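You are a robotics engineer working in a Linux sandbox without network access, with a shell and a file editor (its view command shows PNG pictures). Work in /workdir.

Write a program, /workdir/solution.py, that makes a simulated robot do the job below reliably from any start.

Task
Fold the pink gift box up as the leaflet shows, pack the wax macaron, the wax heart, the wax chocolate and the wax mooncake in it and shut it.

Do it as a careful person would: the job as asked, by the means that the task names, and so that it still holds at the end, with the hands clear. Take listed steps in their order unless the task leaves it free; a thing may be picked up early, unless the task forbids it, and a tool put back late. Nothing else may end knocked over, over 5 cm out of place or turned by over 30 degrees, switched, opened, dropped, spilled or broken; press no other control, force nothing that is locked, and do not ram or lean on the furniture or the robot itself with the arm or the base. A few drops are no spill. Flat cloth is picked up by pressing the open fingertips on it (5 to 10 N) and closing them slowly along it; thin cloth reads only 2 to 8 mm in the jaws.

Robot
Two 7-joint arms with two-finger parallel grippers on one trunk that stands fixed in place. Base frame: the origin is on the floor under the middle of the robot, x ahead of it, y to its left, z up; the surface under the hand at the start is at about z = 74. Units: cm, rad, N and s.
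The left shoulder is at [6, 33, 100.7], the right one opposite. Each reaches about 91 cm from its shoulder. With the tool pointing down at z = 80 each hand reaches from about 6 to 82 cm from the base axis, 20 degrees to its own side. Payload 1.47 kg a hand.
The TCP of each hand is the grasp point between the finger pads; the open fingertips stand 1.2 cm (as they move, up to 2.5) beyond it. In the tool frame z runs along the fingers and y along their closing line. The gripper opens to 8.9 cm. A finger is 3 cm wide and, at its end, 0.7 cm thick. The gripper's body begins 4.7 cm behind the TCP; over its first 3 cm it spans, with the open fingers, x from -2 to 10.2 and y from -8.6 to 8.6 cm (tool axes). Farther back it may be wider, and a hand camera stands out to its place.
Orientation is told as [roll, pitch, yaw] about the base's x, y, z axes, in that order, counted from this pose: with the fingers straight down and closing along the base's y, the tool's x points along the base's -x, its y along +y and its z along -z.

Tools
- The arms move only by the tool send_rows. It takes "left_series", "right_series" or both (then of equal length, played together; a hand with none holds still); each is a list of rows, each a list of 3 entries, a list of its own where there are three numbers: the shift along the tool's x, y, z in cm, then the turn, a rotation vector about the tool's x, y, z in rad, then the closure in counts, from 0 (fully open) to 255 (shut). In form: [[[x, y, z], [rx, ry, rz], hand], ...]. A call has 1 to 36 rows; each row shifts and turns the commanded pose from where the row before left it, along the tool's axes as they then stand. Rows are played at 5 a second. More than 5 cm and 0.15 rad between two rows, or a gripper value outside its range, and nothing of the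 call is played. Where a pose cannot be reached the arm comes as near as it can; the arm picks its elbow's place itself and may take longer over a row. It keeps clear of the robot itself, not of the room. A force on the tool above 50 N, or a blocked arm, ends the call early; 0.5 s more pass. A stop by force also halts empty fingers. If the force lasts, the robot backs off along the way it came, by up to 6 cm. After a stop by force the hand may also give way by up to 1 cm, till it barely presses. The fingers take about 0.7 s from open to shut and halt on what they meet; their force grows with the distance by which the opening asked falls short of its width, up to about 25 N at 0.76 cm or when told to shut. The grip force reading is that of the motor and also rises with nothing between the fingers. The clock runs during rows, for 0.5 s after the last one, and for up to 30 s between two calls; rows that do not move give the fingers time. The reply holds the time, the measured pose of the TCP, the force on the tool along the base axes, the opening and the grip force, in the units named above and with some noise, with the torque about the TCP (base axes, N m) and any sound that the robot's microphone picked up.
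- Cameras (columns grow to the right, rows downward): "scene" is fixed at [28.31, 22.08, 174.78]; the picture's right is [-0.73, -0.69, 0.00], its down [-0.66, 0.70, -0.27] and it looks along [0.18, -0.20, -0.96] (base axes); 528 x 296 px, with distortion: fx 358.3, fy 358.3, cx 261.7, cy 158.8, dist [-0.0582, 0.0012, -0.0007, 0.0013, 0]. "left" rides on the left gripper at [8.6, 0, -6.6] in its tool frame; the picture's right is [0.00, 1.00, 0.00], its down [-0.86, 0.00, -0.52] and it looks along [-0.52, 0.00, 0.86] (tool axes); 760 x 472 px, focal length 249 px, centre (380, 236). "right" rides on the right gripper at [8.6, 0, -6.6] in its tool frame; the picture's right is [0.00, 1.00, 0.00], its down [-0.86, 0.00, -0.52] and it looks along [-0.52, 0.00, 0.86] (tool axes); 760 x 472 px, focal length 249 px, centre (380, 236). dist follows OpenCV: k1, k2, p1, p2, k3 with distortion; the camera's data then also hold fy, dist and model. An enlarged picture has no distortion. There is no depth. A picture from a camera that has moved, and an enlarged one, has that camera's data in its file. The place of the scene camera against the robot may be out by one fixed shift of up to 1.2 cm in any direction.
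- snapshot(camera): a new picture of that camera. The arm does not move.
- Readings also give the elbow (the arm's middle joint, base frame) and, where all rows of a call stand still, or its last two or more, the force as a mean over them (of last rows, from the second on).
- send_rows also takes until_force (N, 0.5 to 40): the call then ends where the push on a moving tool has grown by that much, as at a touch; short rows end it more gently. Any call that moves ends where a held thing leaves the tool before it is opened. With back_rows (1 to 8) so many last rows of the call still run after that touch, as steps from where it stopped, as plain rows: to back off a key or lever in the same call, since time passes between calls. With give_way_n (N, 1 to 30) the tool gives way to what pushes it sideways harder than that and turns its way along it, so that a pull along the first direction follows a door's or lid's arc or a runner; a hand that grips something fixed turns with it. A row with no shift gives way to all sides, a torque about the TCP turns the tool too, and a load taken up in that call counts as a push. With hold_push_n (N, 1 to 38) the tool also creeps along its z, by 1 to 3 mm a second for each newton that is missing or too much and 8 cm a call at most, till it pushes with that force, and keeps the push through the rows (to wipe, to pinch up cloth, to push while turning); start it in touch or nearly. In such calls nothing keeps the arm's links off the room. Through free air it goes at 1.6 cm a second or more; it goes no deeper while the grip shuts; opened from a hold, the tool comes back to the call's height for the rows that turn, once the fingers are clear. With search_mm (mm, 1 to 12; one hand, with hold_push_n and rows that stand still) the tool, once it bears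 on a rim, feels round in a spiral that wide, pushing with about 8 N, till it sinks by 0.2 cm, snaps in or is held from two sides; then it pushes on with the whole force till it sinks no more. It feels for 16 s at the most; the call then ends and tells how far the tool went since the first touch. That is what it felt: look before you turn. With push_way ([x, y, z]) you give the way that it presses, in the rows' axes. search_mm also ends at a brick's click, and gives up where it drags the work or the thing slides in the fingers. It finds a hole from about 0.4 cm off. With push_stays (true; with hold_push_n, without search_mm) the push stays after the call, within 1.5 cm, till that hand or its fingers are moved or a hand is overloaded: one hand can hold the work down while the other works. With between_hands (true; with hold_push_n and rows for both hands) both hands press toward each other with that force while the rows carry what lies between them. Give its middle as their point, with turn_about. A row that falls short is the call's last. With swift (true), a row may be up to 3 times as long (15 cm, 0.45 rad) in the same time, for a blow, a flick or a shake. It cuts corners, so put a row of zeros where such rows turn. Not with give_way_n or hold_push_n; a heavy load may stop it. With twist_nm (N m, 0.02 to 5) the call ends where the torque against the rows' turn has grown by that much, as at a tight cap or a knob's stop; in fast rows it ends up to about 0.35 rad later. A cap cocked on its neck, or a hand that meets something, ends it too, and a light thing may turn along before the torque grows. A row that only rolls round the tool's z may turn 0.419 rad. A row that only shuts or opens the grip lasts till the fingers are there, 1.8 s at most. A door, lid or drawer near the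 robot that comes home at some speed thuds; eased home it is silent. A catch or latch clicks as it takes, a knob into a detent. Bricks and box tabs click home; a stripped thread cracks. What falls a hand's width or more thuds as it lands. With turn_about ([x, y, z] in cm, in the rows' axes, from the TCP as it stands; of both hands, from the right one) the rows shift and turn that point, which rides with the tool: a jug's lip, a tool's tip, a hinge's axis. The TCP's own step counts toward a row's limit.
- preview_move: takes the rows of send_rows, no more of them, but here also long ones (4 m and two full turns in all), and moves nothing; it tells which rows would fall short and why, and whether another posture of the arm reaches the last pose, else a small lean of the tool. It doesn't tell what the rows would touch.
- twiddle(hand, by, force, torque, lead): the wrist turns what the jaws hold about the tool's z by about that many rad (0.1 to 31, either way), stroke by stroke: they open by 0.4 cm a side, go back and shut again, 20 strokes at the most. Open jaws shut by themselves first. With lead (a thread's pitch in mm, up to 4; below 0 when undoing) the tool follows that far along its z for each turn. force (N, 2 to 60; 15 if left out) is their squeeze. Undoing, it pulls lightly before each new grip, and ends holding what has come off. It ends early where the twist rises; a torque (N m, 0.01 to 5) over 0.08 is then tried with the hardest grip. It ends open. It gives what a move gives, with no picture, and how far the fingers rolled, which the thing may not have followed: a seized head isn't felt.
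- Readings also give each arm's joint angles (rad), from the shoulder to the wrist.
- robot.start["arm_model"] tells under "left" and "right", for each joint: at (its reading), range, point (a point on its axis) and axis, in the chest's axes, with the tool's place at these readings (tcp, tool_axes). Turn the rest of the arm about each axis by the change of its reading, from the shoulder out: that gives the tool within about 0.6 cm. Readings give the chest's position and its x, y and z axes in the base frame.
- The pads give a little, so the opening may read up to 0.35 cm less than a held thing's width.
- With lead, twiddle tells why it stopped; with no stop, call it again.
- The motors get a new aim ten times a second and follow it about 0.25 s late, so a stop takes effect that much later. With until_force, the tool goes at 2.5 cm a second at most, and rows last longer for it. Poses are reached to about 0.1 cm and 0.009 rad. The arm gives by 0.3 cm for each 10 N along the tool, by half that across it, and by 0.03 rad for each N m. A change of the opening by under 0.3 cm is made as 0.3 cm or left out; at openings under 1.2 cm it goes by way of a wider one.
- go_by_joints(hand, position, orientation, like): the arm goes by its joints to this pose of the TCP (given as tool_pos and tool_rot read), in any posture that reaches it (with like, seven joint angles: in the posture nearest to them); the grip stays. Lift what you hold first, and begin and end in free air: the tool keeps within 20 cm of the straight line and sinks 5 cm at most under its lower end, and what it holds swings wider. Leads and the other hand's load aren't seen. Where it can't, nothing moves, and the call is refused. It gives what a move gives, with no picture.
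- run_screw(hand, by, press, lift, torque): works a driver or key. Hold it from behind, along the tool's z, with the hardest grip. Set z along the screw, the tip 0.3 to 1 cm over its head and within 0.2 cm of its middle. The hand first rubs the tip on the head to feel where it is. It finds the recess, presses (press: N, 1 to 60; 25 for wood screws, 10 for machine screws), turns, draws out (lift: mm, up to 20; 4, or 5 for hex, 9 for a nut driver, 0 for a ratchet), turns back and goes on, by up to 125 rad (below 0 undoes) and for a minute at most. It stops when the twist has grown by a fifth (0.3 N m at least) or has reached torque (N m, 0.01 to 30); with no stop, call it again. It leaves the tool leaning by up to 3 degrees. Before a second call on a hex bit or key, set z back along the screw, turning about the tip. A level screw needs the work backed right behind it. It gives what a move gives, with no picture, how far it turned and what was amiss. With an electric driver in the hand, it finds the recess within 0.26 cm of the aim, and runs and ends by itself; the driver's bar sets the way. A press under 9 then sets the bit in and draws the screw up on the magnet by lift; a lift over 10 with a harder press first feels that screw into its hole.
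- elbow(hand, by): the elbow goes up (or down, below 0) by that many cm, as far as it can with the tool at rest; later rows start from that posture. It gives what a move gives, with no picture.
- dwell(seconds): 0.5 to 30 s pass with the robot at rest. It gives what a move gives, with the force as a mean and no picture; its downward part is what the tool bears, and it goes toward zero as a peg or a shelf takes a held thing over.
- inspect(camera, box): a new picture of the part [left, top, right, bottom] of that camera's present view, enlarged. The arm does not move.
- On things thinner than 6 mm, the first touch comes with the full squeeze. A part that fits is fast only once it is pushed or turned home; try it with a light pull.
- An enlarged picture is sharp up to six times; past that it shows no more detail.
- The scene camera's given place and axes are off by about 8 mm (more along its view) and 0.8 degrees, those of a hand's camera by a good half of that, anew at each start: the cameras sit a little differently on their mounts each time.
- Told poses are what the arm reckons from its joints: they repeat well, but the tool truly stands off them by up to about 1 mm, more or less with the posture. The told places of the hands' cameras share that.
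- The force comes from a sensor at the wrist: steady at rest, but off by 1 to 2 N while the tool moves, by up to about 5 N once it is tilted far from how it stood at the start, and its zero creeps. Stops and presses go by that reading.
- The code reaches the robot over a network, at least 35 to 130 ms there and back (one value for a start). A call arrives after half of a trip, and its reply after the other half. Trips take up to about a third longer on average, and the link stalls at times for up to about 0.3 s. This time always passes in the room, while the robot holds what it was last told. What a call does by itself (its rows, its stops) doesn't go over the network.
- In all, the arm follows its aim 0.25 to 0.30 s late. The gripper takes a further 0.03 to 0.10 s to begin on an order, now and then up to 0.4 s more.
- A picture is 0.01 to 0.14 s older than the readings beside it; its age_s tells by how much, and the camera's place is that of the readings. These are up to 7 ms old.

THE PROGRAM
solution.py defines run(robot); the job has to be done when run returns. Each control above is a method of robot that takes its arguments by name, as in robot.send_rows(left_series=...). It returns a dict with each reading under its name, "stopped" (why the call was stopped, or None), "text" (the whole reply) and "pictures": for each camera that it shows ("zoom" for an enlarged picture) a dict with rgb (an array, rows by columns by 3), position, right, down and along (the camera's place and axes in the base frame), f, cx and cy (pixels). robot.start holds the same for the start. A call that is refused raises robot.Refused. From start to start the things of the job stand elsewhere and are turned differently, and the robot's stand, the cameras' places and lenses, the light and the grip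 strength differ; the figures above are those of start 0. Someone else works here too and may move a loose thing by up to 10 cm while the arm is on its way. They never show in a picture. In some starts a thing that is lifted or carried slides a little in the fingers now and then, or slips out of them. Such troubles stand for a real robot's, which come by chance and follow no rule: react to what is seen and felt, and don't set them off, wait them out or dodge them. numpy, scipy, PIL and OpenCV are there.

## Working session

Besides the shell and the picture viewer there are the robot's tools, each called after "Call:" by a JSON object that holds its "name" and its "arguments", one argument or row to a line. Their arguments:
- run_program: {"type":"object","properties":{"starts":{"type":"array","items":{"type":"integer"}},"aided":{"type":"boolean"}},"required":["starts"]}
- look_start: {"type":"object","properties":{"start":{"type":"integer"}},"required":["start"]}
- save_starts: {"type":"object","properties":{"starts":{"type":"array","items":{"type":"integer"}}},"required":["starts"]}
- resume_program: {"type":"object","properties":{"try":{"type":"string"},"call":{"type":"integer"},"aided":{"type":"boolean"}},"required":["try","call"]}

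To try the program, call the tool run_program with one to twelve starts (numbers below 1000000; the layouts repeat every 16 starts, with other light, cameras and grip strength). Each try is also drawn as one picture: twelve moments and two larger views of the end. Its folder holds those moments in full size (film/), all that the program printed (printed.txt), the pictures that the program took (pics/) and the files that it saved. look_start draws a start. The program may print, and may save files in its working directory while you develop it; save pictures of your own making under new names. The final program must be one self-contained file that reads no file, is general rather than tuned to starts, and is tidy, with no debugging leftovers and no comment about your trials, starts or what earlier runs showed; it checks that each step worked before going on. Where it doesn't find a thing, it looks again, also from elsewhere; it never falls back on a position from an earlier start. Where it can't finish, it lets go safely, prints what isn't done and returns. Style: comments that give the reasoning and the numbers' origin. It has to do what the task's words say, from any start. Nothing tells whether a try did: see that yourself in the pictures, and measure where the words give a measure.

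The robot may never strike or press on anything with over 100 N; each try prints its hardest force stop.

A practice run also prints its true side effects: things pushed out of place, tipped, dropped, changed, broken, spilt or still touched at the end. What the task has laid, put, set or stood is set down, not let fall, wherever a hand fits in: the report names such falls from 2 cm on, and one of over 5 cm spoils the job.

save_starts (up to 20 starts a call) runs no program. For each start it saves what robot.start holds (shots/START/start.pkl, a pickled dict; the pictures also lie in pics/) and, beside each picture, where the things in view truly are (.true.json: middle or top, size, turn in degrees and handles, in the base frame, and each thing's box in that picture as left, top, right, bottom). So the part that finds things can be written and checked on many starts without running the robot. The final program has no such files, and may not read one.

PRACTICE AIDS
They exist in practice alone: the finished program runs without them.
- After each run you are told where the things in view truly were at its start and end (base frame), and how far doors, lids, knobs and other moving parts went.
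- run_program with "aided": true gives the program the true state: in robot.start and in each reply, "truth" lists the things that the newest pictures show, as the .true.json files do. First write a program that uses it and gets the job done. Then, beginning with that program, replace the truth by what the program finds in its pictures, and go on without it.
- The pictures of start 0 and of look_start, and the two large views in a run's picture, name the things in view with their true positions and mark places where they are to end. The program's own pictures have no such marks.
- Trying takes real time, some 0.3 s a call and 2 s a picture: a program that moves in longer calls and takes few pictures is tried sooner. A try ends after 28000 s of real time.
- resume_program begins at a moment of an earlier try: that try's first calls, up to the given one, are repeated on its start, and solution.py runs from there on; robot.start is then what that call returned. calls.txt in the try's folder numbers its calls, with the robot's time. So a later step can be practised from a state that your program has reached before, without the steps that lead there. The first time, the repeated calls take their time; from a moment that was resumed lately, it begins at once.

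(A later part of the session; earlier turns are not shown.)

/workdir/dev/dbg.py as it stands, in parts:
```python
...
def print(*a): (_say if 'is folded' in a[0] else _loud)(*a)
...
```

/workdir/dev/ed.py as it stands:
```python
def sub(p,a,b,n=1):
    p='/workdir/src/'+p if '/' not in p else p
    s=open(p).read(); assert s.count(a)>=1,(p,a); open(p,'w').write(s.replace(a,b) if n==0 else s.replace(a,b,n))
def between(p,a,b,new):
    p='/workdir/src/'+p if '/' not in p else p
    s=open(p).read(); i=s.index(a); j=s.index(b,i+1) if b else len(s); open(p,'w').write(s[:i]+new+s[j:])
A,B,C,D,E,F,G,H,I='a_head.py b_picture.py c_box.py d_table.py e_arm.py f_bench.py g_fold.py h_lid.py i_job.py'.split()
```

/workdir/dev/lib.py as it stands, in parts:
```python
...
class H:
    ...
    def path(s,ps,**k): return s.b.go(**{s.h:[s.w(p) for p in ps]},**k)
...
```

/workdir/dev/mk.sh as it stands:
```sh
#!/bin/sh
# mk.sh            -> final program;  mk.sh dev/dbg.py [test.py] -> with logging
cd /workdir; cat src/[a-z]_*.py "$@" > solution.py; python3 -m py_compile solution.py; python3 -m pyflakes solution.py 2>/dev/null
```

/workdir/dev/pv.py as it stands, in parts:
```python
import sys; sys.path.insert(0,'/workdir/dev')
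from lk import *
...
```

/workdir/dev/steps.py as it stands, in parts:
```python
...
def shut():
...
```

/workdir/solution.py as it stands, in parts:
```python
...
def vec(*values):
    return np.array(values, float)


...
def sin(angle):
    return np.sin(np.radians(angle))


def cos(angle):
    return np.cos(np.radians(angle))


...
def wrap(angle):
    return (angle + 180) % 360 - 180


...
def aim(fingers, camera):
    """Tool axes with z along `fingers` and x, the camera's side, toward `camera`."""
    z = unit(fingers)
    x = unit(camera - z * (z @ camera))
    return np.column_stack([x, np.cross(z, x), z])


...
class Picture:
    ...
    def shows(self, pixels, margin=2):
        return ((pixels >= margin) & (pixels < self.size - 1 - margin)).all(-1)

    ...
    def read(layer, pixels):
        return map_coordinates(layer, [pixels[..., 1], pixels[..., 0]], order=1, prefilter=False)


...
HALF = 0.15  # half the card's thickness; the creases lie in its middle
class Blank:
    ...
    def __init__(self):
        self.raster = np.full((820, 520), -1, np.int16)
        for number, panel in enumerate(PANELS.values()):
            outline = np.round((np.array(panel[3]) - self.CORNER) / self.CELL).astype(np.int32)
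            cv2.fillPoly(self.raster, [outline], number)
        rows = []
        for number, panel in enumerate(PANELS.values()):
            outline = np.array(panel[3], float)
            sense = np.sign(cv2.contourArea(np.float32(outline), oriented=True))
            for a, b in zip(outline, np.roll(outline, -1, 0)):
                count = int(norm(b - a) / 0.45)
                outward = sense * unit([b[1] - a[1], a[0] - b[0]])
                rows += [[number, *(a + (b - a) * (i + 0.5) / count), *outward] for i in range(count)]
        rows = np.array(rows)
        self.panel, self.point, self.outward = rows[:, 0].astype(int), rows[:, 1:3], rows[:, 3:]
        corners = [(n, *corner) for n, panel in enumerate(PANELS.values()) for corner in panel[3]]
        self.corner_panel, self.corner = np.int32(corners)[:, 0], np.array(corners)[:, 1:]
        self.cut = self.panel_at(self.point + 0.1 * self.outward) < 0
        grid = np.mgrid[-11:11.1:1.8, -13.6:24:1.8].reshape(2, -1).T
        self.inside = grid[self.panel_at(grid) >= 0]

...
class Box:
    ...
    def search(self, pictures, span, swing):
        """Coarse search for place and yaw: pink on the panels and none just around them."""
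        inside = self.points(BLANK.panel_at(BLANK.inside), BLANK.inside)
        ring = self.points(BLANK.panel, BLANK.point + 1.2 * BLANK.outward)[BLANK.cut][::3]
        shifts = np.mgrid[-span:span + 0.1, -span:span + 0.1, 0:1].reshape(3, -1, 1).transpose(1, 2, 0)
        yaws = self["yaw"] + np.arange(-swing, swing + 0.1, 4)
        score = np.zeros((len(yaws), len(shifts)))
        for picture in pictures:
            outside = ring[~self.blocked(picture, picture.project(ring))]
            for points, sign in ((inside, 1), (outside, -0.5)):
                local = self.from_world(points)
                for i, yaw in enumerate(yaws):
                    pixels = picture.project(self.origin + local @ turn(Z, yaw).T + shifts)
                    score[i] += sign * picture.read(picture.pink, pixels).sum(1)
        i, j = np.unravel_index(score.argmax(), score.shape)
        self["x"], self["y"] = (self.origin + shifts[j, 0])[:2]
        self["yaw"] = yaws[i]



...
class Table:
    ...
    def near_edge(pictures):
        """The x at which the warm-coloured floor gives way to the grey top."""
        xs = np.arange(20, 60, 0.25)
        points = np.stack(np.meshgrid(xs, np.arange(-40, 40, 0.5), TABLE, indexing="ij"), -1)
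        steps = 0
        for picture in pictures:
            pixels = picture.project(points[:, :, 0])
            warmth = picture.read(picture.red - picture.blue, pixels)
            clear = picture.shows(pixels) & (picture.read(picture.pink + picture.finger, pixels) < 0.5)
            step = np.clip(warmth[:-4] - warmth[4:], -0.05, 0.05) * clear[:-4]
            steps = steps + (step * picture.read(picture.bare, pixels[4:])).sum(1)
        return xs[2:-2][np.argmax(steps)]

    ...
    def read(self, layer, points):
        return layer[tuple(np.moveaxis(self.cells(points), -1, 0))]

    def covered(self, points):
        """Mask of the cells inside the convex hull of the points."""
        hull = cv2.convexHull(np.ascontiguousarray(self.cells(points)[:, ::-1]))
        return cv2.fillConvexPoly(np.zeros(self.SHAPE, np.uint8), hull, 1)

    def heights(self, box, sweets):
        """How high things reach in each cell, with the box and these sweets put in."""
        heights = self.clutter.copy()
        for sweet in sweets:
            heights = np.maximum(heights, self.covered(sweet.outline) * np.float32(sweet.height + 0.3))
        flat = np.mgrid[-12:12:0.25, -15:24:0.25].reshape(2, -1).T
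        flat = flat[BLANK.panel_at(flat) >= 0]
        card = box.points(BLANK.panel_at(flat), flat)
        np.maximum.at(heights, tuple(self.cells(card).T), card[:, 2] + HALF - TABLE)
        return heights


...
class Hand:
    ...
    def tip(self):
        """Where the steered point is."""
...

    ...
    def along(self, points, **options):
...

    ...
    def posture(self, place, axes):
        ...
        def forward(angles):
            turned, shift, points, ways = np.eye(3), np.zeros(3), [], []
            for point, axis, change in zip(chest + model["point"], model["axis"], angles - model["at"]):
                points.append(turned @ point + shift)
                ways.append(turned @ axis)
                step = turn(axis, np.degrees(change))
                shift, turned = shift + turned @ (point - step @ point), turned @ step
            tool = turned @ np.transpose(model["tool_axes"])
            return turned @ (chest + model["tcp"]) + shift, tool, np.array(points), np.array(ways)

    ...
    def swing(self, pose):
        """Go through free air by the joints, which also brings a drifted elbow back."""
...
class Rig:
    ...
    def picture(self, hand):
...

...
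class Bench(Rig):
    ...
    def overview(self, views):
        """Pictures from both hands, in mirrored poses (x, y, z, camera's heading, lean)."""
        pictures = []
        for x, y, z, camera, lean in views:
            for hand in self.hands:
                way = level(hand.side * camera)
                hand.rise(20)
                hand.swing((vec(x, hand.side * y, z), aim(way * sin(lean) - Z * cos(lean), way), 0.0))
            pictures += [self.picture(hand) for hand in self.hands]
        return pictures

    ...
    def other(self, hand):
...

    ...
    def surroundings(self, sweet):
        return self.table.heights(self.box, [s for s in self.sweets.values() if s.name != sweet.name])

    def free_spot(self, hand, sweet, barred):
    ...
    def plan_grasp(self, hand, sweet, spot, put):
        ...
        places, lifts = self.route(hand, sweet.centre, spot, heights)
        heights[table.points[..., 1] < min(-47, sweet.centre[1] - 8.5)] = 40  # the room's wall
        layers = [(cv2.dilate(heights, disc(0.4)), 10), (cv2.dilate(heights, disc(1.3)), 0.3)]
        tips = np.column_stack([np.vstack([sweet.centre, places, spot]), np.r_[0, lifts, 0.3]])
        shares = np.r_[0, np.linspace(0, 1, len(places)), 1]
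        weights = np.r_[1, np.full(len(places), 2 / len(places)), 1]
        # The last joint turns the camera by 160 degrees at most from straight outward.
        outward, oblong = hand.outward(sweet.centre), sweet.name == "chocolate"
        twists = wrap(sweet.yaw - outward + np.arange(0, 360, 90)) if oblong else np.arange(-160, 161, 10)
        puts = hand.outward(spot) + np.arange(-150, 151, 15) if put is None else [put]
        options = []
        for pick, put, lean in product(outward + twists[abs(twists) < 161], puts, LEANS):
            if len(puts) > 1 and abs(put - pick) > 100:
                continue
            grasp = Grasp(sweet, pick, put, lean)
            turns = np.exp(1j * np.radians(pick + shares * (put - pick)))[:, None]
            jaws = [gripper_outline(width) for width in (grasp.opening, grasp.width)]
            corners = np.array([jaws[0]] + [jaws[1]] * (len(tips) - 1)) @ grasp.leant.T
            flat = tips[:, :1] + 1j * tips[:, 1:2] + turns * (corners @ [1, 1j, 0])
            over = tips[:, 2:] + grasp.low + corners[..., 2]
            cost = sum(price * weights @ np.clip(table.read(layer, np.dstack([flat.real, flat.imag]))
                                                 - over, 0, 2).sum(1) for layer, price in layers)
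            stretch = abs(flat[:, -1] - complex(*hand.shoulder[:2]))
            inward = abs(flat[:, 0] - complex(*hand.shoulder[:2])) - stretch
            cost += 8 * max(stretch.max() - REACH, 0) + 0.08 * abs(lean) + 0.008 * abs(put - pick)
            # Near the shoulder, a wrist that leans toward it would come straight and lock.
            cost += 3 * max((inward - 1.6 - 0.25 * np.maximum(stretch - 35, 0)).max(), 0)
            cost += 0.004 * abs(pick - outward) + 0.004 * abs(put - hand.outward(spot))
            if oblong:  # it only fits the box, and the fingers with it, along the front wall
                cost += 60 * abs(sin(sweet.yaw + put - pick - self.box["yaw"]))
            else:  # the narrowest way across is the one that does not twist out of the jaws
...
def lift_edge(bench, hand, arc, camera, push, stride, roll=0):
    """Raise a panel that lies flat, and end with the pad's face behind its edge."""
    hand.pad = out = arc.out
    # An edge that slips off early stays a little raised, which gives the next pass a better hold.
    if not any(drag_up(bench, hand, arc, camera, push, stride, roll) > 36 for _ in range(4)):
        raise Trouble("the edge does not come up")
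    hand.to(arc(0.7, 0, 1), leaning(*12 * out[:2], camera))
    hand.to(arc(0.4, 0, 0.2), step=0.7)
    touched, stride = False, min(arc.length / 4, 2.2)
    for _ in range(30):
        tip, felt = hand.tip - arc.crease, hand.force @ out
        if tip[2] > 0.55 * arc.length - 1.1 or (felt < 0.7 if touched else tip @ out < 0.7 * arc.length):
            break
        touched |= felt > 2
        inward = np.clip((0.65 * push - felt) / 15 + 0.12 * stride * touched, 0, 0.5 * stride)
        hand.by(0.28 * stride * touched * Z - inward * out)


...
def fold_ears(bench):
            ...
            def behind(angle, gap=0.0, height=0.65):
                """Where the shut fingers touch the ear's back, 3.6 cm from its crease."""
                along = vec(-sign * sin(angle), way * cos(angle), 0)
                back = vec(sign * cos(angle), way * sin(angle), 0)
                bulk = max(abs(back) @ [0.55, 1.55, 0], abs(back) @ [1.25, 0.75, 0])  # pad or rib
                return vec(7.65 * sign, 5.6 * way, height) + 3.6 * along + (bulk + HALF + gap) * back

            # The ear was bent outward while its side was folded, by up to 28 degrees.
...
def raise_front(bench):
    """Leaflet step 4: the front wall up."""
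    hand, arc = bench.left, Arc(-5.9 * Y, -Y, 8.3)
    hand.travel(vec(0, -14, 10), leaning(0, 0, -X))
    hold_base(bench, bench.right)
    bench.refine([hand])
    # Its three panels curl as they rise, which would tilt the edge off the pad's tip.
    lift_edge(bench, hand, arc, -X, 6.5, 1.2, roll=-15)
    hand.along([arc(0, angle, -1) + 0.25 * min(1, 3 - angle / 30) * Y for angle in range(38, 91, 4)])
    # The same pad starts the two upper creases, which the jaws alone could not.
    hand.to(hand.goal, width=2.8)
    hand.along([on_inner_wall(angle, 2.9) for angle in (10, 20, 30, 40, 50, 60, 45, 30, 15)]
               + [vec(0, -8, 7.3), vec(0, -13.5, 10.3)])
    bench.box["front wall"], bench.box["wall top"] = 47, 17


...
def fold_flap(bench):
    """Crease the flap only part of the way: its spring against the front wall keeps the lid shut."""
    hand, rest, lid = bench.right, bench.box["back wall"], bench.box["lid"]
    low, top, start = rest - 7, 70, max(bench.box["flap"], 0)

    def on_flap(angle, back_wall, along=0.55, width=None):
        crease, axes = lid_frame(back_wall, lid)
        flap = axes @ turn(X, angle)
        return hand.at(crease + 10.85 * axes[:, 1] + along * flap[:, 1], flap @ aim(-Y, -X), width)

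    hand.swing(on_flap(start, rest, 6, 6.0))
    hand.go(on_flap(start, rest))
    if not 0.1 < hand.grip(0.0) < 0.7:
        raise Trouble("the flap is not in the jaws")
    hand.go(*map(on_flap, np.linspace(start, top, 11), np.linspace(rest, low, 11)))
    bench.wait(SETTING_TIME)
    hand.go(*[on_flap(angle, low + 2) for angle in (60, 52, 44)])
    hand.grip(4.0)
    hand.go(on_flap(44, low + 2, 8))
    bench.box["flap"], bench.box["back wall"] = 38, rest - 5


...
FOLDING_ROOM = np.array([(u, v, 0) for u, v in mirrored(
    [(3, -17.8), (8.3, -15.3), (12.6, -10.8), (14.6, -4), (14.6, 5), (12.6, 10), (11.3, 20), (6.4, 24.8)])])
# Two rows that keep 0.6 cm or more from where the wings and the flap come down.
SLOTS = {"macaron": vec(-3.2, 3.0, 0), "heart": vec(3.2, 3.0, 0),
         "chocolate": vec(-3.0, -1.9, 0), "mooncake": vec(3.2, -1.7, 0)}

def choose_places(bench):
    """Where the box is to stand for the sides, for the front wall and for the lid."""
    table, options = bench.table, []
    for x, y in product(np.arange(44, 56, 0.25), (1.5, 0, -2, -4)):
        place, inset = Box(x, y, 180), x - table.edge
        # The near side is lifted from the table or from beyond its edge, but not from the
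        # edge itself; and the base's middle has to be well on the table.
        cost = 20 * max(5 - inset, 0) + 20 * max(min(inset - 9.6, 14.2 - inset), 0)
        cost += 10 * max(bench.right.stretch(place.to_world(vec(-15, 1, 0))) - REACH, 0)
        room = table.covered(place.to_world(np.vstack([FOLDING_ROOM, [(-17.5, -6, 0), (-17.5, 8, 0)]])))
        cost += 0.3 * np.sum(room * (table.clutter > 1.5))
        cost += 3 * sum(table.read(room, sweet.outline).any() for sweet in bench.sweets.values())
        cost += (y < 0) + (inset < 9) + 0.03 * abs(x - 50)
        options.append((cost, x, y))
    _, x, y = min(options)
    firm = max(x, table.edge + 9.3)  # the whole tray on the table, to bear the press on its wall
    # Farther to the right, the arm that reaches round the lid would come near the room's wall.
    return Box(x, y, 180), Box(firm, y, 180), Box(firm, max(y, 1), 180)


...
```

```bash
cd /workdir; cp -r src /tmp/src_before_tidy; python3 - <<'EOF'
import sys
sys.path.insert(0,'/workdir/dev')
from ed import *
sub(C,'''                rows += [[number, *(a + (b - a) * (i + 0.5) / count), *outward] for i in range(count)]
''','''                rows += [[number, *(a + (b - a) * (i + 0.5) / count), *outward]
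                         for i in range(count)]
''')
sub(C,'''        shifts = np.mgrid[-span:span + 0.1, -span:span + 0.1, 0:1].reshape(3, -1, 1).transpose(1, 2, 0)
''','''        shifts = np.mgrid[-span:span + 0.1, -span:span + 0.1, 0:1].reshape(3, -1).T[:, None]
''')
sub(D,'''            clear = picture.shows(pixels) & (picture.read(picture.pink + picture.finger, pixels) < 0.5)
''','''            hidden = picture.read(picture.pink + picture.finger, pixels) >= 0.5
            clear = picture.shows(pixels) & ~hidden
''')
sub(D,'''            heights = np.maximum(heights, self.covered(sweet.outline) * np.float32(sweet.height + 0.3))
''','''            top = np.float32(sweet.height + 0.3)
            heights = np.maximum(heights, top * self.covered(sweet.outline))
''')
sub(E,'''            for point, axis, change in zip(chest + model["point"], model["axis"], angles - model["at"]):
''','''            changes = angles - model["at"]
            for point, axis, change in zip(chest + model["point"], model["axis"], changes):
''')
sub(F,'''                hand.swing((vec(x, hand.side * y, z), aim(way * sin(lean) - Z * cos(lean), way), 0.0))
''','''                axes = aim(way * sin(lean) - Z * cos(lean), way)
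                hand.swing((vec(x, hand.side * y, z), axes, 0.0))
''')
sub(F,'''        return self.table.heights(self.box, [s for s in self.sweets.values() if s.name != sweet.name])
''','''        others = [other for other in self.sweets.values() if other.name != sweet.name]
        return self.table.heights(self.box, others)
''')
sub(F,'''        twists = wrap(sweet.yaw - outward + np.arange(0, 360, 90)) if oblong else np.arange(-160, 161, 10)
''','''        twists = (wrap(sweet.yaw - outward + np.arange(0, 360, 90)) if oblong
                  else np.arange(-160, 161, 10))
''')
sub(F,'''            cost = sum(price * weights @ np.clip(table.read(layer, np.dstack([flat.real, flat.imag]))
                                                 - over, 0, 2).sum(1) for layer, price in layers)
''','''            under = np.dstack([flat.real, flat.imag])
            cost = sum(price * weights @ np.clip(table.read(layer, under) - over, 0, 2).sum(1)
                       for layer, price in layers)
''')
sub(G,'''        if tip[2] > 0.55 * arc.length - 1.1 or (felt < 0.7 if touched else tip @ out < 0.7 * arc.length):
            break
''','''        lost = felt < 0.7 if touched else tip @ out < 0.7 * arc.length
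        if lost or tip[2] > 0.55 * arc.length - 1.1:
            break
''')
sub(G,'''                return vec(7.65 * sign, 5.6 * way, height) + 3.6 * along + (bulk + HALF + gap) * back
''','''                crease = vec(7.65 * sign, 5.6 * way, height)
                return crease + 3.6 * along + (bulk + HALF + gap) * back
''')
sub(G,'''    hand.along([arc(0, angle, -1) + 0.25 * min(1, 3 - angle / 30) * Y for angle in range(38, 91, 4)])
''','''    hand.along([arc(0, angle, -1) + 0.25 * min(1, 3 - angle / 30) * Y
                for angle in range(38, 91, 4)])
''')
sub(H,'''    """Crease the flap only part of the way: its spring against the front wall keeps the lid shut."""''','''    """Crease the flap only part way: its spring against the front wall keeps the lid shut."""''')
sub(I,'''    [(3, -17.8), (8.3, -15.3), (12.6, -10.8), (14.6, -4), (14.6, 5), (12.6, 10), (11.3, 20), (6.4, 24.8)])])
''','''    [(3, -17.8), (8.3, -15.3), (12.6, -10.8), (14.6, -4), (14.6, 5), (12.6, 10), (11.3, 20),
     (6.4, 24.8)])])
FAR_ROOM = np.array([(-17.5, -6, 0), (-17.5, 8, 0)])  # for the knuckles beyond the far side
''')
sub(I,'''np.vstack([FOLDING_ROOM, [(-17.5, -6, 0), (-17.5, 8, 0)]])''','''np.vstack([FOLDING_ROOM, FAR_ROOM])''')
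EOF
awk 'length>100 {print FILENAME":"FNR": "$0}' src/*.py; python3 -c "
import numpy as np
a=np.mgrid[-3:3.1,-3:3.1,0:1].reshape(3,-1,1).transpose(1,2,0); b=np.mgrid[-3:3.1,-3:3.1,0:1].reshape(3,-1).T[:,None]; print(a.shape,b.shape,(a==b).all())"; sh dev/mk.sh dev/dbg.py; python3 -m pyflakes solution.py 2>&1 | head
```

```text
(49, 1, 3) (49, 1, 3) True
python3.13: No module named pyflakes
```

Call:
{"name": "run_program", "arguments": {
  "starts": [41,42,43,44,45,46,47,36,39,35,57,38],
  "aided": true
}}

```text
start 41: the program ran to its end; ended at 906 s after 541 calls; force stops 0; side effects: none; picture: runs/096_start41/film.png
truly, at the start (base frame, cm): pink gift box middle [46.4, 0.0, 74.1], turned -164.0 degrees; wax macaron middle [45.6, 20.5, 75.0], turned 79.0 degrees; pink gift box inside top [46.5, -0.2, 74.3], turned -164.0 degrees; wax heart middle [54.6, 22.4, 74.9], turned 20.0 degrees; wax chocolate middle [70.8, -28.2, 74.8], turned 135.0 degrees; wax mooncake middle [51.2, -42.5, 74.9], turned -19.0 degrees; pink gift box right lid wing middle [42.3, -17.2, 74.1], turned to 0.0 degrees (shut 90.0, open 0.0); pink gift box inner wall middle [43.1, 12.0, 74.1], turned to 0.0 degrees (shut 90.0, open 0.0); pink gift box wall top middle [43.7, 9.8, 74.1], turned to -0.0 degrees (shut 90.0, open 0.0); pink gift box front wall middle [44.3, 7.6, 74.1], turned to -0.0 degrees (shut 90.0, open 0.0); pink gift box lid middle [50.5, -14.7, 74.1], turned to -0.0 degrees (shut 90.0, open 0.0); pink gift box right back ear middle [39.3, -10.1, 74.1], turned to 0.0 degrees (shut 90.0, open 0.0); pink gift box lid flap middle [52.4, -21.3, 74.1], turned to 0.0 degrees (shut 90.0, open 0.0); pink gift box left front ear middle [53.5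, 10.3, 74.1], turned to -0.0 degrees (shut 90.0, open 0.0); pink gift box back wall middle [48.6, -7.6, 74.1], turned to -0.0 degrees (shut 90.0, open 0.0); pink gift box right front ear middle [35.0, 5.1, 74.1], turned to -0.0 degrees (shut 90.0, open 0.0)
truly, at the end (base frame, cm): pink gift box middle [48.7, 1.1, 74.1], turned -179.0 degrees; pink gift box inside top [48.7, 0.9, 74.3], turned -179.0 degrees; core pin middle [42.0, 30.5, 77.3], turned -90.0 degrees; core pin middle [42.0, 34.5, 77.3], turned -90.0 degrees; core pin middle [42.0, 38.5, 77.3], turned -90.0 degrees; core pin middle [42.0, 42.5, 77.3], turned -90.0 degrees; pin block middle [42.0, 36.5, 75.0], turned -90.0 degrees; brass thumb nut middle [52.0, 32.5, 74.8], turned -90.0 degrees; brass thumb nut middle [52.0, 40.0, 74.8], turned -90.0 degrees; pink gift box wall top middle [48.6, 6.7, 78.0], turned to 92.0 degrees (shut 90.0, open 0.0); pink gift box front wall middle [48.6, 7.0, 76.1], turned to 89.3 degrees (shut 90.0, open 0.0); pink gift box inner wall middle [48.6, 6.4, 76.1], turned to 88.7 degrees (shut 90.0, open 0.0); pink gift box lid flap middle [48.6, 5.9, 76.4], turned to 83.8 degrees (shut 90.0, open 0.0); pink gift box back wall middle [48.7, -4.9, 76.1], turned to 86.8 degrees (shut 90.0, open 0.0); pink gift box left front ear middle [53.9, 6.7, 76.1], turned to 89.5 degrees (shut 90.0, open 0.0); pink gift box left back ear middle [54.2, -4.5, 76.1], turned to 89.2 degrees (shut 90.0, open 0.0)
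truly, parts that move: pink gift box right lid wing turns from 90 (shut) to 0 (open) degrees: 0 at the start, -0.2 to 163.6 on the way, 97.3 at the end; pink gift box inner wall turns from 90 (shut) to 0 (open) degrees: 0 at the start, 0 to 109.3 on the way, 88.7 at the end; pink gift box wall top turns from 90 (shut) to 0 (open) degrees: -0 at the start, -0.3 to 98.5 on the way, 92 at the end; pink gift box front wall turns from 90 (shut) to 0 (open) degrees: -0 at the start, -0 to 90.8 on the way, 89.3 at the end; pink gift box lid turns from 90 (shut) to 0 (open) degrees: -0 at the start, -1.2 to 93.8 on the way, 93.7 at the end; pink gift box right back ear turns from 90 (shut) to 0 (open) degrees: 0 at the start, -28.8 to 152.3 on the way, 89.2 at the end; pink gift box lid flap turns from 90 (shut) to 0 (open) degrees: 0 at the start, -0.8 to 106.3 on the way, 83.8 at the end; pink gift box left front ear turns from 90 (shut) to 0 (open) degrees: -0 at the start, -19.8 to 152 on the way, 89.5 at the end
541 end calls 541 clock 906.4 real 829

start 42: the program ran to its end; ended at 1054 s after 643 calls; force stops 0; side effects: none; picture: runs/096_start42/film.png
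truly, at the start (base frame, cm): pink gift box middle [55.3, 0.3, 74.1], turned -147.0 degrees; wax macaron middle [55.9, 21.9, 75.0], turned 170.0 degrees; pink gift box inside top [55.4, 0.1, 74.3], turned -147.0 degrees; wax heart middle [46.3, 19.3, 74.9], turned 171.0 degrees; wax chocolate middle [47.9, -17.9, 74.8], turned 169.0 degrees; wax mooncake middle [54.8, -31.8, 74.9], turned -98.0 degrees; core pin middle [47.0, 30.5, 77.3], turned -90.0 degrees; core pin middle [47.0, 34.5, 77.3], turned -90.0 degrees; core pin middle [47.0, 38.5, 77.3], turned -90.0 degrees; brass thumb nut middle [57.0, 32.5, 74.8], turned -90.0 degrees; pin block middle [47.0, 36.5, 75.0], turned -90.0 degrees; pink gift box inner wall middle [48.6, 10.7, 74.1], turned to 0.0 degrees (shut 90.0, open 0.0); core pin middle [47.0, 42.5, 77.3], turned -90.0 degrees; pink gift box wall top middle [49.8, 8.8, 74.1], turned to -0.0 degrees (shut 90.0, open 0.0); pink gift box left front ear middle [59.1, 12.2, 74.1], turned to -0.0 degrees (shut 90.0, open 0.0); pink gift box front wall middle [51.1, 6.9, 74.1], turned to -0.0 degrees (shut 90.0, open 0.0)
truly, at the end (base frame, cm): pink gift box middle [47.9, 1.8, 74.1], turned -178.0 degrees; pink gift box inside top [47.9, 1.6, 74.3], turned -178.0 degrees; core pin middle [47.0, 30.5, 77.3], turned -90.0 degrees; core pin middle [47.0, 34.5, 77.3], turned -90.0 degrees; core pin middle [47.0, 38.5, 77.3], turned -90.0 degrees; core pin middle [47.0, 42.5, 77.3], turned -90.0 degrees; pin block middle [47.0, 36.5, 75.0], turned -90.0 degrees; brass thumb nut middle [57.0, 32.5, 74.8], turned -90.0 degrees; brass thumb nut middle [57.0, 40.0, 74.8], turned -90.0 degrees; pink gift box wall top middle [47.7, 7.4, 78.0], turned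 to 92.2 degrees (shut 90.0, open 0.0); pink gift box front wall middle [47.7, 7.7, 76.1], turned to 89.3 degrees (shut 90.0, open 0.0); pink gift box inner wall middle [47.7, 7.1, 76.1], turned to 88.4 degrees (shut 90.0, open 0.0); pink gift box lid flap middle [47.7, 6.6, 76.5], turned to 84.1 degrees (shut 90.0, open 0.0); pink gift box left front ear middle [52.9, 7.6, 76.1], turned to 89.5 degrees (shut 90.0, open 0.0); pink gift box back wall middle [48.1, -4.2, 76.1], turned to 86.8 degrees (shut 90.0, open 0.0); pink gift box lid middle [47.9, 1.1, 78.0], turned to 93.4 degrees (shut 90.0, open 0.0)
truly, parts that move: pink gift box inner wall turns from 90 (shut) to 0 (open) degrees: 0 at the start, 0 to 108.2 on the way, 88.4 at the end; pink gift box wall top turns from 90 (shut) to 0 (open) degrees: -0 at the start, -0.3 to 98.7 on the way, 92.2 at the end; pink gift box left front ear turns from 90 (shut) to 0 (open) degrees: -0 at the start, -20 to 152 on the way, 89.5 at the end; pink gift box front wall turns from 90 (shut) to 0 (open) degrees: -0 at the start, -0.1 to 90.8 on the way, 89.3 at the end; pink gift box right front ear turns from 90 (shut) to 0 (open) degrees: -0 at the start, -27.9 to 153.7 on the way, 89.5 at the end; pink gift box right back ear turns from 90 (shut) to 0 (open) degrees: 0 at the start, -27.9 to 153.5 on the way, 89.2 at the end; pink gift box right lid wing turns from 90 (shut) to 0 (open) degrees: 0 at the start, -0.1 to 164.6 on the way, 97.7 at the end; pink gift box right side turns from 90 (shut) to 0 (open) degrees: 0 at the start, 0 to 146.2 on the way, 89.3 at the end
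643 end calls 643 clock 1054.4 real 892

start 43: the program ran to its end; ended at 961 s after 578 calls; force stops 0; side effects: none; picture: runs/096_start43/film.png
truly, at the start (base frame, cm): pink gift box middle [47.4, 8.8, 74.1], turned 176.0 degrees; wax macaron middle [38.9, 27.9, 75.0], turned 155.0 degrees; pink gift box inside top [47.4, 8.6, 74.3], turned 176.0 degrees; wax heart middle [59.6, 26.6, 74.9], turned 157.0 degrees; wax chocolate middle [47.3, -26.3, 74.8], turned 99.0 degrees; wax mooncake middle [56.7, -31.0, 74.9], turned -98.0 degrees; pink gift box wall top middle [48.2, 18.9, 74.1], turned to -0.0 degrees (shut 90.0, open 0.0); pink gift box inner wall middle [48.3, 21.1, 74.1], turned to 0.0 degrees (shut 90.0, open 0.0); pink gift box front wall middle [48.0, 16.6, 74.1], turned to -0.0 degrees (shut 90.0, open 0.0); pink gift box left front ear middle [57.6, 16.0, 74.1], turned to -0.0 degrees (shut 90.0, open 0.0); pink gift box left side middle [57.0, 8.1, 74.1], turned to 0.0 degrees (shut 90.0, open 0.0); core pin middle [42.0, 35.5, 77.3], turned -90.0 degrees; pink gift box right front ear middle [38.4, 17.4, 74.1], turned to -0.0 degrees (shut 90.0, open 0.0); pink gift box lid flap middle [45.9, -13.3, 74.1], turned to 0.0 degrees (shut 90.0, open 0.0); brass thumb nut middle [52.0, 37.5, 74.8], turned -90.0 degrees; pink gift box right side middle [37.8, 9.4, 74.1], turned to 0.0 degrees (shut 90.0, open 0.0)
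truly, at the end (base frame, cm): pink gift box middle [48.2, 2.7, 74.1], turned -177.0 degrees; pink gift box inside top [48.2, 2.6, 74.3], turned -177.0 degrees; core pin middle [42.0, 35.5, 77.3], turned -90.0 degrees; core pin middle [42.0, 39.5, 77.3], turned -90.0 degrees; core pin middle [42.0, 43.5, 77.3], turned -90.0 degrees; pin block middle [42.0, 41.5, 75.0], turned -90.0 degrees; brass thumb nut middle [52.0, 37.5, 74.8], turned -90.0 degrees; core pin middle [42.0, 47.5, 77.3], turned -90.0 degrees; pink gift box wall top middle [47.8, 8.3, 78.0], turned to 93.5 degrees (shut 90.0, open 0.0); pink gift box front wall middle [47.8, 8.6, 76.1], turned to 89.3 degrees (shut 90.0, open 0.0); pink gift box inner wall middle [47.8, 8.0, 76.1], turned to 87.2 degrees (shut 90.0, open 0.0); pink gift box lid flap middle [47.9, 7.5, 76.3], turned to 83.0 degrees (shut 90.0, open 0.0); pink gift box left front ear middle [53.1, 8.6, 76.1], turned to 89.5 degrees (shut 90.0, open 0.0); pink gift box lid middle [48.2, 2.0, 77.9], turned to 94.5 degrees (shut 90.0, open 0.0); pink gift box back wall middle [48.5, -3.3, 76.1], turned to 86.9 degrees (shut 90.0, open 0.0); pink gift box right side middle [40.5, 2.3, 76.1], turned to 90.3 degrees (shut 90.0, open 0.0)
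truly, parts that move: pink gift box wall top turns from 90 (shut) to 0 (open) degrees: -0 at the start, -0.2 to 98.4 on the way, 93.5 at the end; pink gift box inner wall turns from 90 (shut) to 0 (open) degrees: 0 at the start, 0 to 99.4 on the way, 87.2 at the end; pink gift box front wall turns from 90 (shut) to 0 (open) degrees: -0 at the start, -0.1 to 90.9 on the way, 89.3 at the end; pink gift box left front ear turns from 90 (shut) to 0 (open) degrees: -0 at the start, -14.8 to 153.7 on the way, 89.5 at the end; pink gift box left side turns from 90 (shut) to 0 (open) degrees: 0 at the start, 0 to 141.3 on the way, 89.6 at the end; pink gift box right front ear turns from 90 (shut) to 0 (open) degrees: -0 at the start, -48.4 to 153.1 on the way, 89.5 at the end; pink gift box lid flap turns from 90 (shut) to 0 (open) degrees: 0 at the start, -13.7 to 105.3 on the way, 83 at the end; pink gift box right side turns from 90 (shut) to 0 (open) degrees: 0 at the start, 0 to 151.3 on the way, 90.3 at the end
578 end calls 578 clock 960.9 real 844

start 44: the program ran to its end; ended at 959 s after 558 calls; force stops 0; side effects: none; picture: runs/096_start44/film.png
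truly, at the start (base frame, cm): pink gift box middle [50.7, 4.9, 74.1], turned 162.0 degrees; wax macaron middle [41.5, 26.8, 75.0], turned 9.0 degrees; pink gift box inside top [50.7, 4.8, 74.3], turned 162.0 degrees; wax heart middle [53.2, 25.3, 74.9], turned 79.0 degrees; wax chocolate middle [65.7, -35.4, 74.8], turned 74.0 degrees; wax mooncake middle [68.8, -28.9, 74.9], turned -93.0 degrees; pink gift box left lid wing middle [54.1, -12.4, 74.1], turned to 0.0 degrees (shut 90.0, open 0.0); pink gift box left back ear middle [57.4, -5.4, 74.1], turned to 0.0 degrees (shut 90.0, open 0.0); pink gift box lid flap middle [43.9, -16.1, 74.1], turned to 0.0 degrees (shut 90.0, open 0.0); pink gift box lid middle [46.0, -9.5, 74.1], turned to -0.0 degrees (shut 90.0, open 0.0); pink gift box left side middle [59.9, 2.0, 74.1], turned to 0.0 degrees (shut 90.0, open 0.0); pink gift box back wall middle [48.3, -2.6, 74.1], turned to -0.0 degrees (shut 90.0, open 0.0); pink gift box right front ear middle [44.1, 15.5, 74.1], turned to -0.0 degrees (shut 90.0, open 0.0); core pin middle [47.0, 35.5, 77.3], turned -90.0 degrees; pink gift box right side middle [41.6, 7.9, 74.1], turned to 0.0 degrees (shut 90.0, open 0.0); pink gift box wall top middle [53.9, 14.6, 74.1], turned to -0.0 degrees (shut 90.0, open 0.0)
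truly, at the end (base frame, cm): pink gift box middle [51.5, 2.2, 74.1], turned -179.0 degrees; pink gift box inside top [51.5, 2.1, 74.3], turned -179.0 degrees; core pin middle [47.0, 35.5, 77.3], turned -90.0 degrees; core pin middle [47.0, 39.5, 77.3], turned -90.0 degrees; core pin middle [47.0, 43.5, 77.3], turned -90.0 degrees; pin block middle [47.0, 41.5, 75.0], turned -90.0 degrees; brass thumb nut middle [57.0, 37.5, 74.8], turned -90.0 degrees; pink gift box wall top middle [51.5, 7.8, 78.0], turned to 92.1 degrees (shut 90.0, open 0.0); brass thumb nut middle [57.0, 45.0, 74.8], turned -90.0 degrees; pink gift box front wall middle [51.5, 8.2, 76.1], turned to 89.3 degrees (shut 90.0, open 0.0); pink gift box lid flap middle [51.5, 7.1, 76.6], turned to 84.7 degrees (shut 90.0, open 0.0); pink gift box inner wall middle [51.5, 7.5, 76.1], turned to 88.6 degrees (shut 90.0, open 0.0); pink gift box left front ear middle [56.7, 7.9, 76.1], turned to 89.5 degrees (shut 90.0, open 0.0); pink gift box right side middle [43.9, 2.1, 76.1], turned to 89.3 degrees (shut 90.0, open 0.0); pink gift box back wall middle [51.6, -3.8, 76.1], turned to 86.7 degrees (shut 90.0, open 0.0); pink gift box lid middle [51.5, 1.5, 78.1], turned to 92.7 degrees (shut 90.0, open 0.0)
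truly, parts that move: pink gift box left lid wing turns from 90 (shut) to 0 (open) degrees: 0 at the start, 0 to 163.9 on the way, 97.7 at the end; pink gift box left back ear turns from 90 (shut) to 0 (open) degrees: 0 at the start, -15.5 to 152.1 on the way, 89.2 at the end; pink gift box lid flap turns from 90 (shut) to 0 (open) degrees: 0 at the start, -0.7 to 105.5 on the way, 84.7 at the end; pink gift box lid turns from 90 (shut) to 0 (open) degrees: -0 at the start, -0.9 to 92.8 on the way, 92.7 at the end; pink gift box left side turns from 90 (shut) to 0 (open) degrees: 0 at the start, 0 to 141.5 on the way, 89.3 at the end; pink gift box back wall turns from 90 (shut) to 0 (open) degrees: -0 at the start, -0 to 90.7 on the way, 86.7 at the end; pink gift box right front ear turns from 90 (shut) to 0 (open) degrees: -0 at the start, -34.1 to 155.5 on the way, 89.5 at the end; pink gift box right side turns from 90 (shut) to 0 (open) degrees: 0 at the start, 0 to 147.7 on the way, 89.3 at the end
558 end calls 558 clock 958.7 real 829

start 45: the program ran to its end; ended at 996 s after 561 calls; force stops 0; side effects: none; picture: runs/096_start45/film.png
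truly, at the start (base frame, cm): pink gift box middle [47.9, 1.2, 74.1], turned -166.0 degrees; wax macaron middle [37.7, 25.3, 75.0], turned 164.0 degrees; pink gift box inside top [47.9, 1.0, 74.3], turned -166.0 degrees; wax heart middle [53.5, 25.8, 74.9], turned 42.0 degrees; wax chocolate middle [50.7, -27.2, 74.8], turned -28.0 degrees; wax mooncake middle [64.5, -29.8, 74.9], turned -53.0 degrees; pink gift box right lid wing middle [43.2, -15.9, 74.1], turned to 0.0 degrees (shut 90.0, open 0.0); pink gift box inner wall middle [44.9, 13.3, 74.1], turned to 0.0 degrees (shut 90.0, open 0.0); pink gift box lid flap middle [53.2, -20.3, 74.1], turned to 0.0 degrees (shut 90.0, open 0.0); pink gift box wall top middle [45.5, 11.1, 74.1], turned to -0.0 degrees (shut 90.0, open 0.0); pink gift box right back ear middle [40.5, -8.7, 74.1], turned to 0.0 degrees (shut 90.0, open 0.0); core pin middle [42.0, 35.5, 77.3], turned -90.0 degrees; pink gift box lid middle [51.5, -13.6, 74.1], turned to -0.0 degrees (shut 90.0, open 0.0); pink gift box front wall middle [46.0, 8.9, 74.1], turned to -0.0 degrees (shut 90.0, open 0.0); pink gift box right front ear middle [36.7, 6.7, 74.1], turned to -0.0 degrees (shut 90.0, open 0.0); pink gift box left front ear middle [55.3, 11.3, 74.1], turned to -0.0 degrees (shut 90.0, open 0.0)
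truly, at the end (base frame, cm): pink gift box middle [47.8, 2.1, 74.1], turned 178.0 degrees; pink gift box inside top [47.7, 1.9, 74.3], turned 178.0 degrees; core pin middle [42.0, 35.5, 77.3], turned -90.0 degrees; core pin middle [42.0, 39.5, 77.3], turned -90.0 degrees; core pin middle [42.0, 43.5, 77.3], turned -90.0 degrees; pin block middle [42.0, 41.5, 75.0], turned -90.0 degrees; brass thumb nut middle [52.0, 37.5, 74.8], turned -90.0 degrees; core pin middle [42.0, 47.5, 77.3], turned -90.0 degrees; pink gift box wall top middle [47.9, 7.7, 78.0], turned to 91.6 degrees (shut 90.0, open 0.0); pink gift box front wall middle [48.0, 8.0, 76.1], turned to 89.3 degrees (shut 90.0, open 0.0); pink gift box inner wall middle [47.9, 7.3, 76.1], turned to 89.1 degrees (shut 90.0, open 0.0); pink gift box lid flap middle [47.9, 6.9, 76.5], turned to 84.2 degrees (shut 90.0, open 0.0); pink gift box left front ear middle [53.2, 7.5, 76.1], turned to 89.5 degrees (shut 90.0, open 0.0); pink gift box back wall middle [47.6, -4.0, 76.1], turned to 86.7 degrees (shut 90.0, open 0.0); pink gift box lid middle [47.7, 1.3, 78.0], turned to 93.2 degrees (shut 90.0, open 0.0); pink gift box right side middle [40.1, 2.3, 76.1], turned to 89.2 degrees (shut 90.0, open 0.0)
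truly, parts that move: pink gift box right lid wing turns from 90 (shut) to 0 (open) degrees: 0 at the start, -0.3 to 160.2 on the way, 93.5 at the end; pink gift box inner wall turns from 90 (shut) to 0 (open) degrees: 0 at the start, 0 to 108.6 on the way, 89.1 at the end; pink gift box lid flap turns from 90 (shut) to 0 (open) degrees: 0 at the start, -1.2 to 105.3 on the way, 84.2 at the end; pink gift box wall top turns from 90 (shut) to 0 (open) degrees: -0 at the start, -0.1 to 98.5 on the way, 91.6 at the end; pink gift box right back ear turns from 90 (shut) to 0 (open) degrees: 0 at the start, -34.4 to 151.5 on the way, 89.2 at the end; pink gift box lid turns from 90 (shut) to 0 (open) degrees: -0 at the start, -2 to 93.3 on the way, 93.2 at the end; pink gift box front wall turns from 90 (shut) to 0 (open) degrees: -0 at the start, -0.1 to 90.9 on the way, 89.3 at the end; pink gift box right front ear turns from 90 (shut) to 0 (open) degrees: -0 at the start, -34.5 to 154.5 on the way, 89.5 at the end
561 end calls 561 clock 995.9 real 860

start 46: the program ran to its end; ended at 935 s after 563 calls; force stops 0; side effects: none; picture: runs/096_start46/film.png
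truly, at the start (base frame, cm): pink gift box middle [63.1, 4.4, 74.1], turned 160.0 degrees; wax macaron middle [71.9, 28.5, 75.0], turned -45.0 degrees; pink gift box inside top [63.1, 4.3, 74.3], turned 160.0 degrees; wax heart middle [57.0, 25.4, 74.9], turned -31.0 degrees; wax chocolate middle [53.9, -22.6, 74.8], turned -170.0 degrees; wax mooncake middle [56.1, -28.9, 74.9], turned -151.0 degrees; pink gift box lid flap middle [55.6, -16.4, 74.1], turned to 0.0 degrees (shut 90.0, open 0.0); pink gift box right lid wing middle [49.8, -7.2, 74.1], turned to 0.0 degrees (shut 90.0, open 0.0); pink gift box lid middle [57.9, -9.9, 74.1], turned to -0.0 degrees (shut 90.0, open 0.0); pink gift box left lid wing middle [66.0, -13.0, 74.1], turned to 0.0 degrees (shut 90.0, open 0.0); pink gift box right back ear middle [51.5, 0.3, 74.1], turned to 0.0 degrees (shut 90.0, open 0.0); pink gift box back wall middle [60.4, -3.0, 74.1], turned to -0.0 degrees (shut 90.0, open 0.0); pink gift box right front ear middle [56.8, 15.2, 74.1], turned to -0.0 degrees (shut 90.0, open 0.0); pink gift box right side middle [54.1, 7.7, 74.1], turned to 0.0 degrees (shut 90.0, open 0.0); core pin middle [52.0, 35.5, 77.3], turned -90.0 degrees; pink gift box left back ear middle [69.5, -6.2, 74.1], turned to 0.0 degrees (shut 90.0, open 0.0)
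truly, at the end (base frame, cm): pink gift box middle [52.1, 0.6, 74.1], turned -179.0 degrees; pink gift box inside top [52.1, 0.4, 74.3], turned -179.0 degrees; core pin middle [52.0, 35.5, 77.3], turned -90.0 degrees; core pin middle [52.0, 39.5, 77.3], turned -90.0 degrees; pin block middle [52.0, 41.5, 75.0], turned -90.0 degrees; brass thumb nut middle [62.0, 37.5, 74.8], turned -90.0 degrees; pink gift box wall top middle [52.0, 6.2, 78.0], turned to 91.4 degrees (shut 90.0, open 0.0); pink gift box front wall middle [52.0, 6.5, 76.1], turned to 89.3 degrees (shut 90.0, open 0.0); pink gift box inner wall middle [52.0, 5.9, 76.1], turned to 89.3 degrees (shut 90.0, open 0.0); brass thumb nut middle [62.0, 45.0, 74.8], turned -90.0 degrees; pink gift box lid flap middle [52.0, 5.4, 76.5], turned to 84.0 degrees (shut 90.0, open 0.0); pink gift box back wall middle [52.2, -5.4, 76.1], turned to 86.8 degrees (shut 90.0, open 0.0); pink gift box right side middle [44.5, 0.5, 76.1], turned to 89.2 degrees (shut 90.0, open 0.0); pink gift box left back ear middle [57.7, -4.9, 76.1], turned to 89.2 degrees (shut 90.0, open 0.0); pink gift box right lid wing middle [45.1, 0.0, 76.6], turned to 97.2 degrees (shut 90.0, open 0.0); pink gift box lid middle [52.1, -0.1, 78.0], turned to 93.5 degrees (shut 90.0, open 0.0)
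truly, parts that move: pink gift box lid flap turns from 90 (shut) to 0 (open) degrees: 0 at the start, -11.4 to 108.8 on the way, 84 at the end; pink gift box right lid wing turns from 90 (shut) to 0 (open) degrees: 0 at the start, 0 to 163.5 on the way, 97.2 at the end; pink gift box lid turns from 90 (shut) to 0 (open) degrees: -0 at the start, -0.7 to 93.5 on the way, 93.5 at the end; pink gift box left lid wing turns from 90 (shut) to 0 (open) degrees: 0 at the start, -0.5 to 158.9 on the way, 94.6 at the end; pink gift box right back ear turns from 90 (shut) to 0 (open) degrees: 0 at the start, -27 to 154.3 on the way, 89.2 at the end; pink gift box back wall turns from 90 (shut) to 0 (open) degrees: -0 at the start, -0 to 90.7 on the way, 86.8 at the end; pink gift box right front ear turns from 90 (shut) to 0 (open) degrees: -0 at the start, -27.1 to 152.8 on the way, 89.5 at the end; pink gift box right side turns from 90 (shut) to 0 (open) degrees: 0 at the start, 0 to 145.5 on the way, 89.2 at the end
563 end calls 563 clock 934.6 real 819

start 47: the program ran to its end; ended at 910 s after 542 calls; force stops 0; side effects: none; picture: runs/096_start47/film.png
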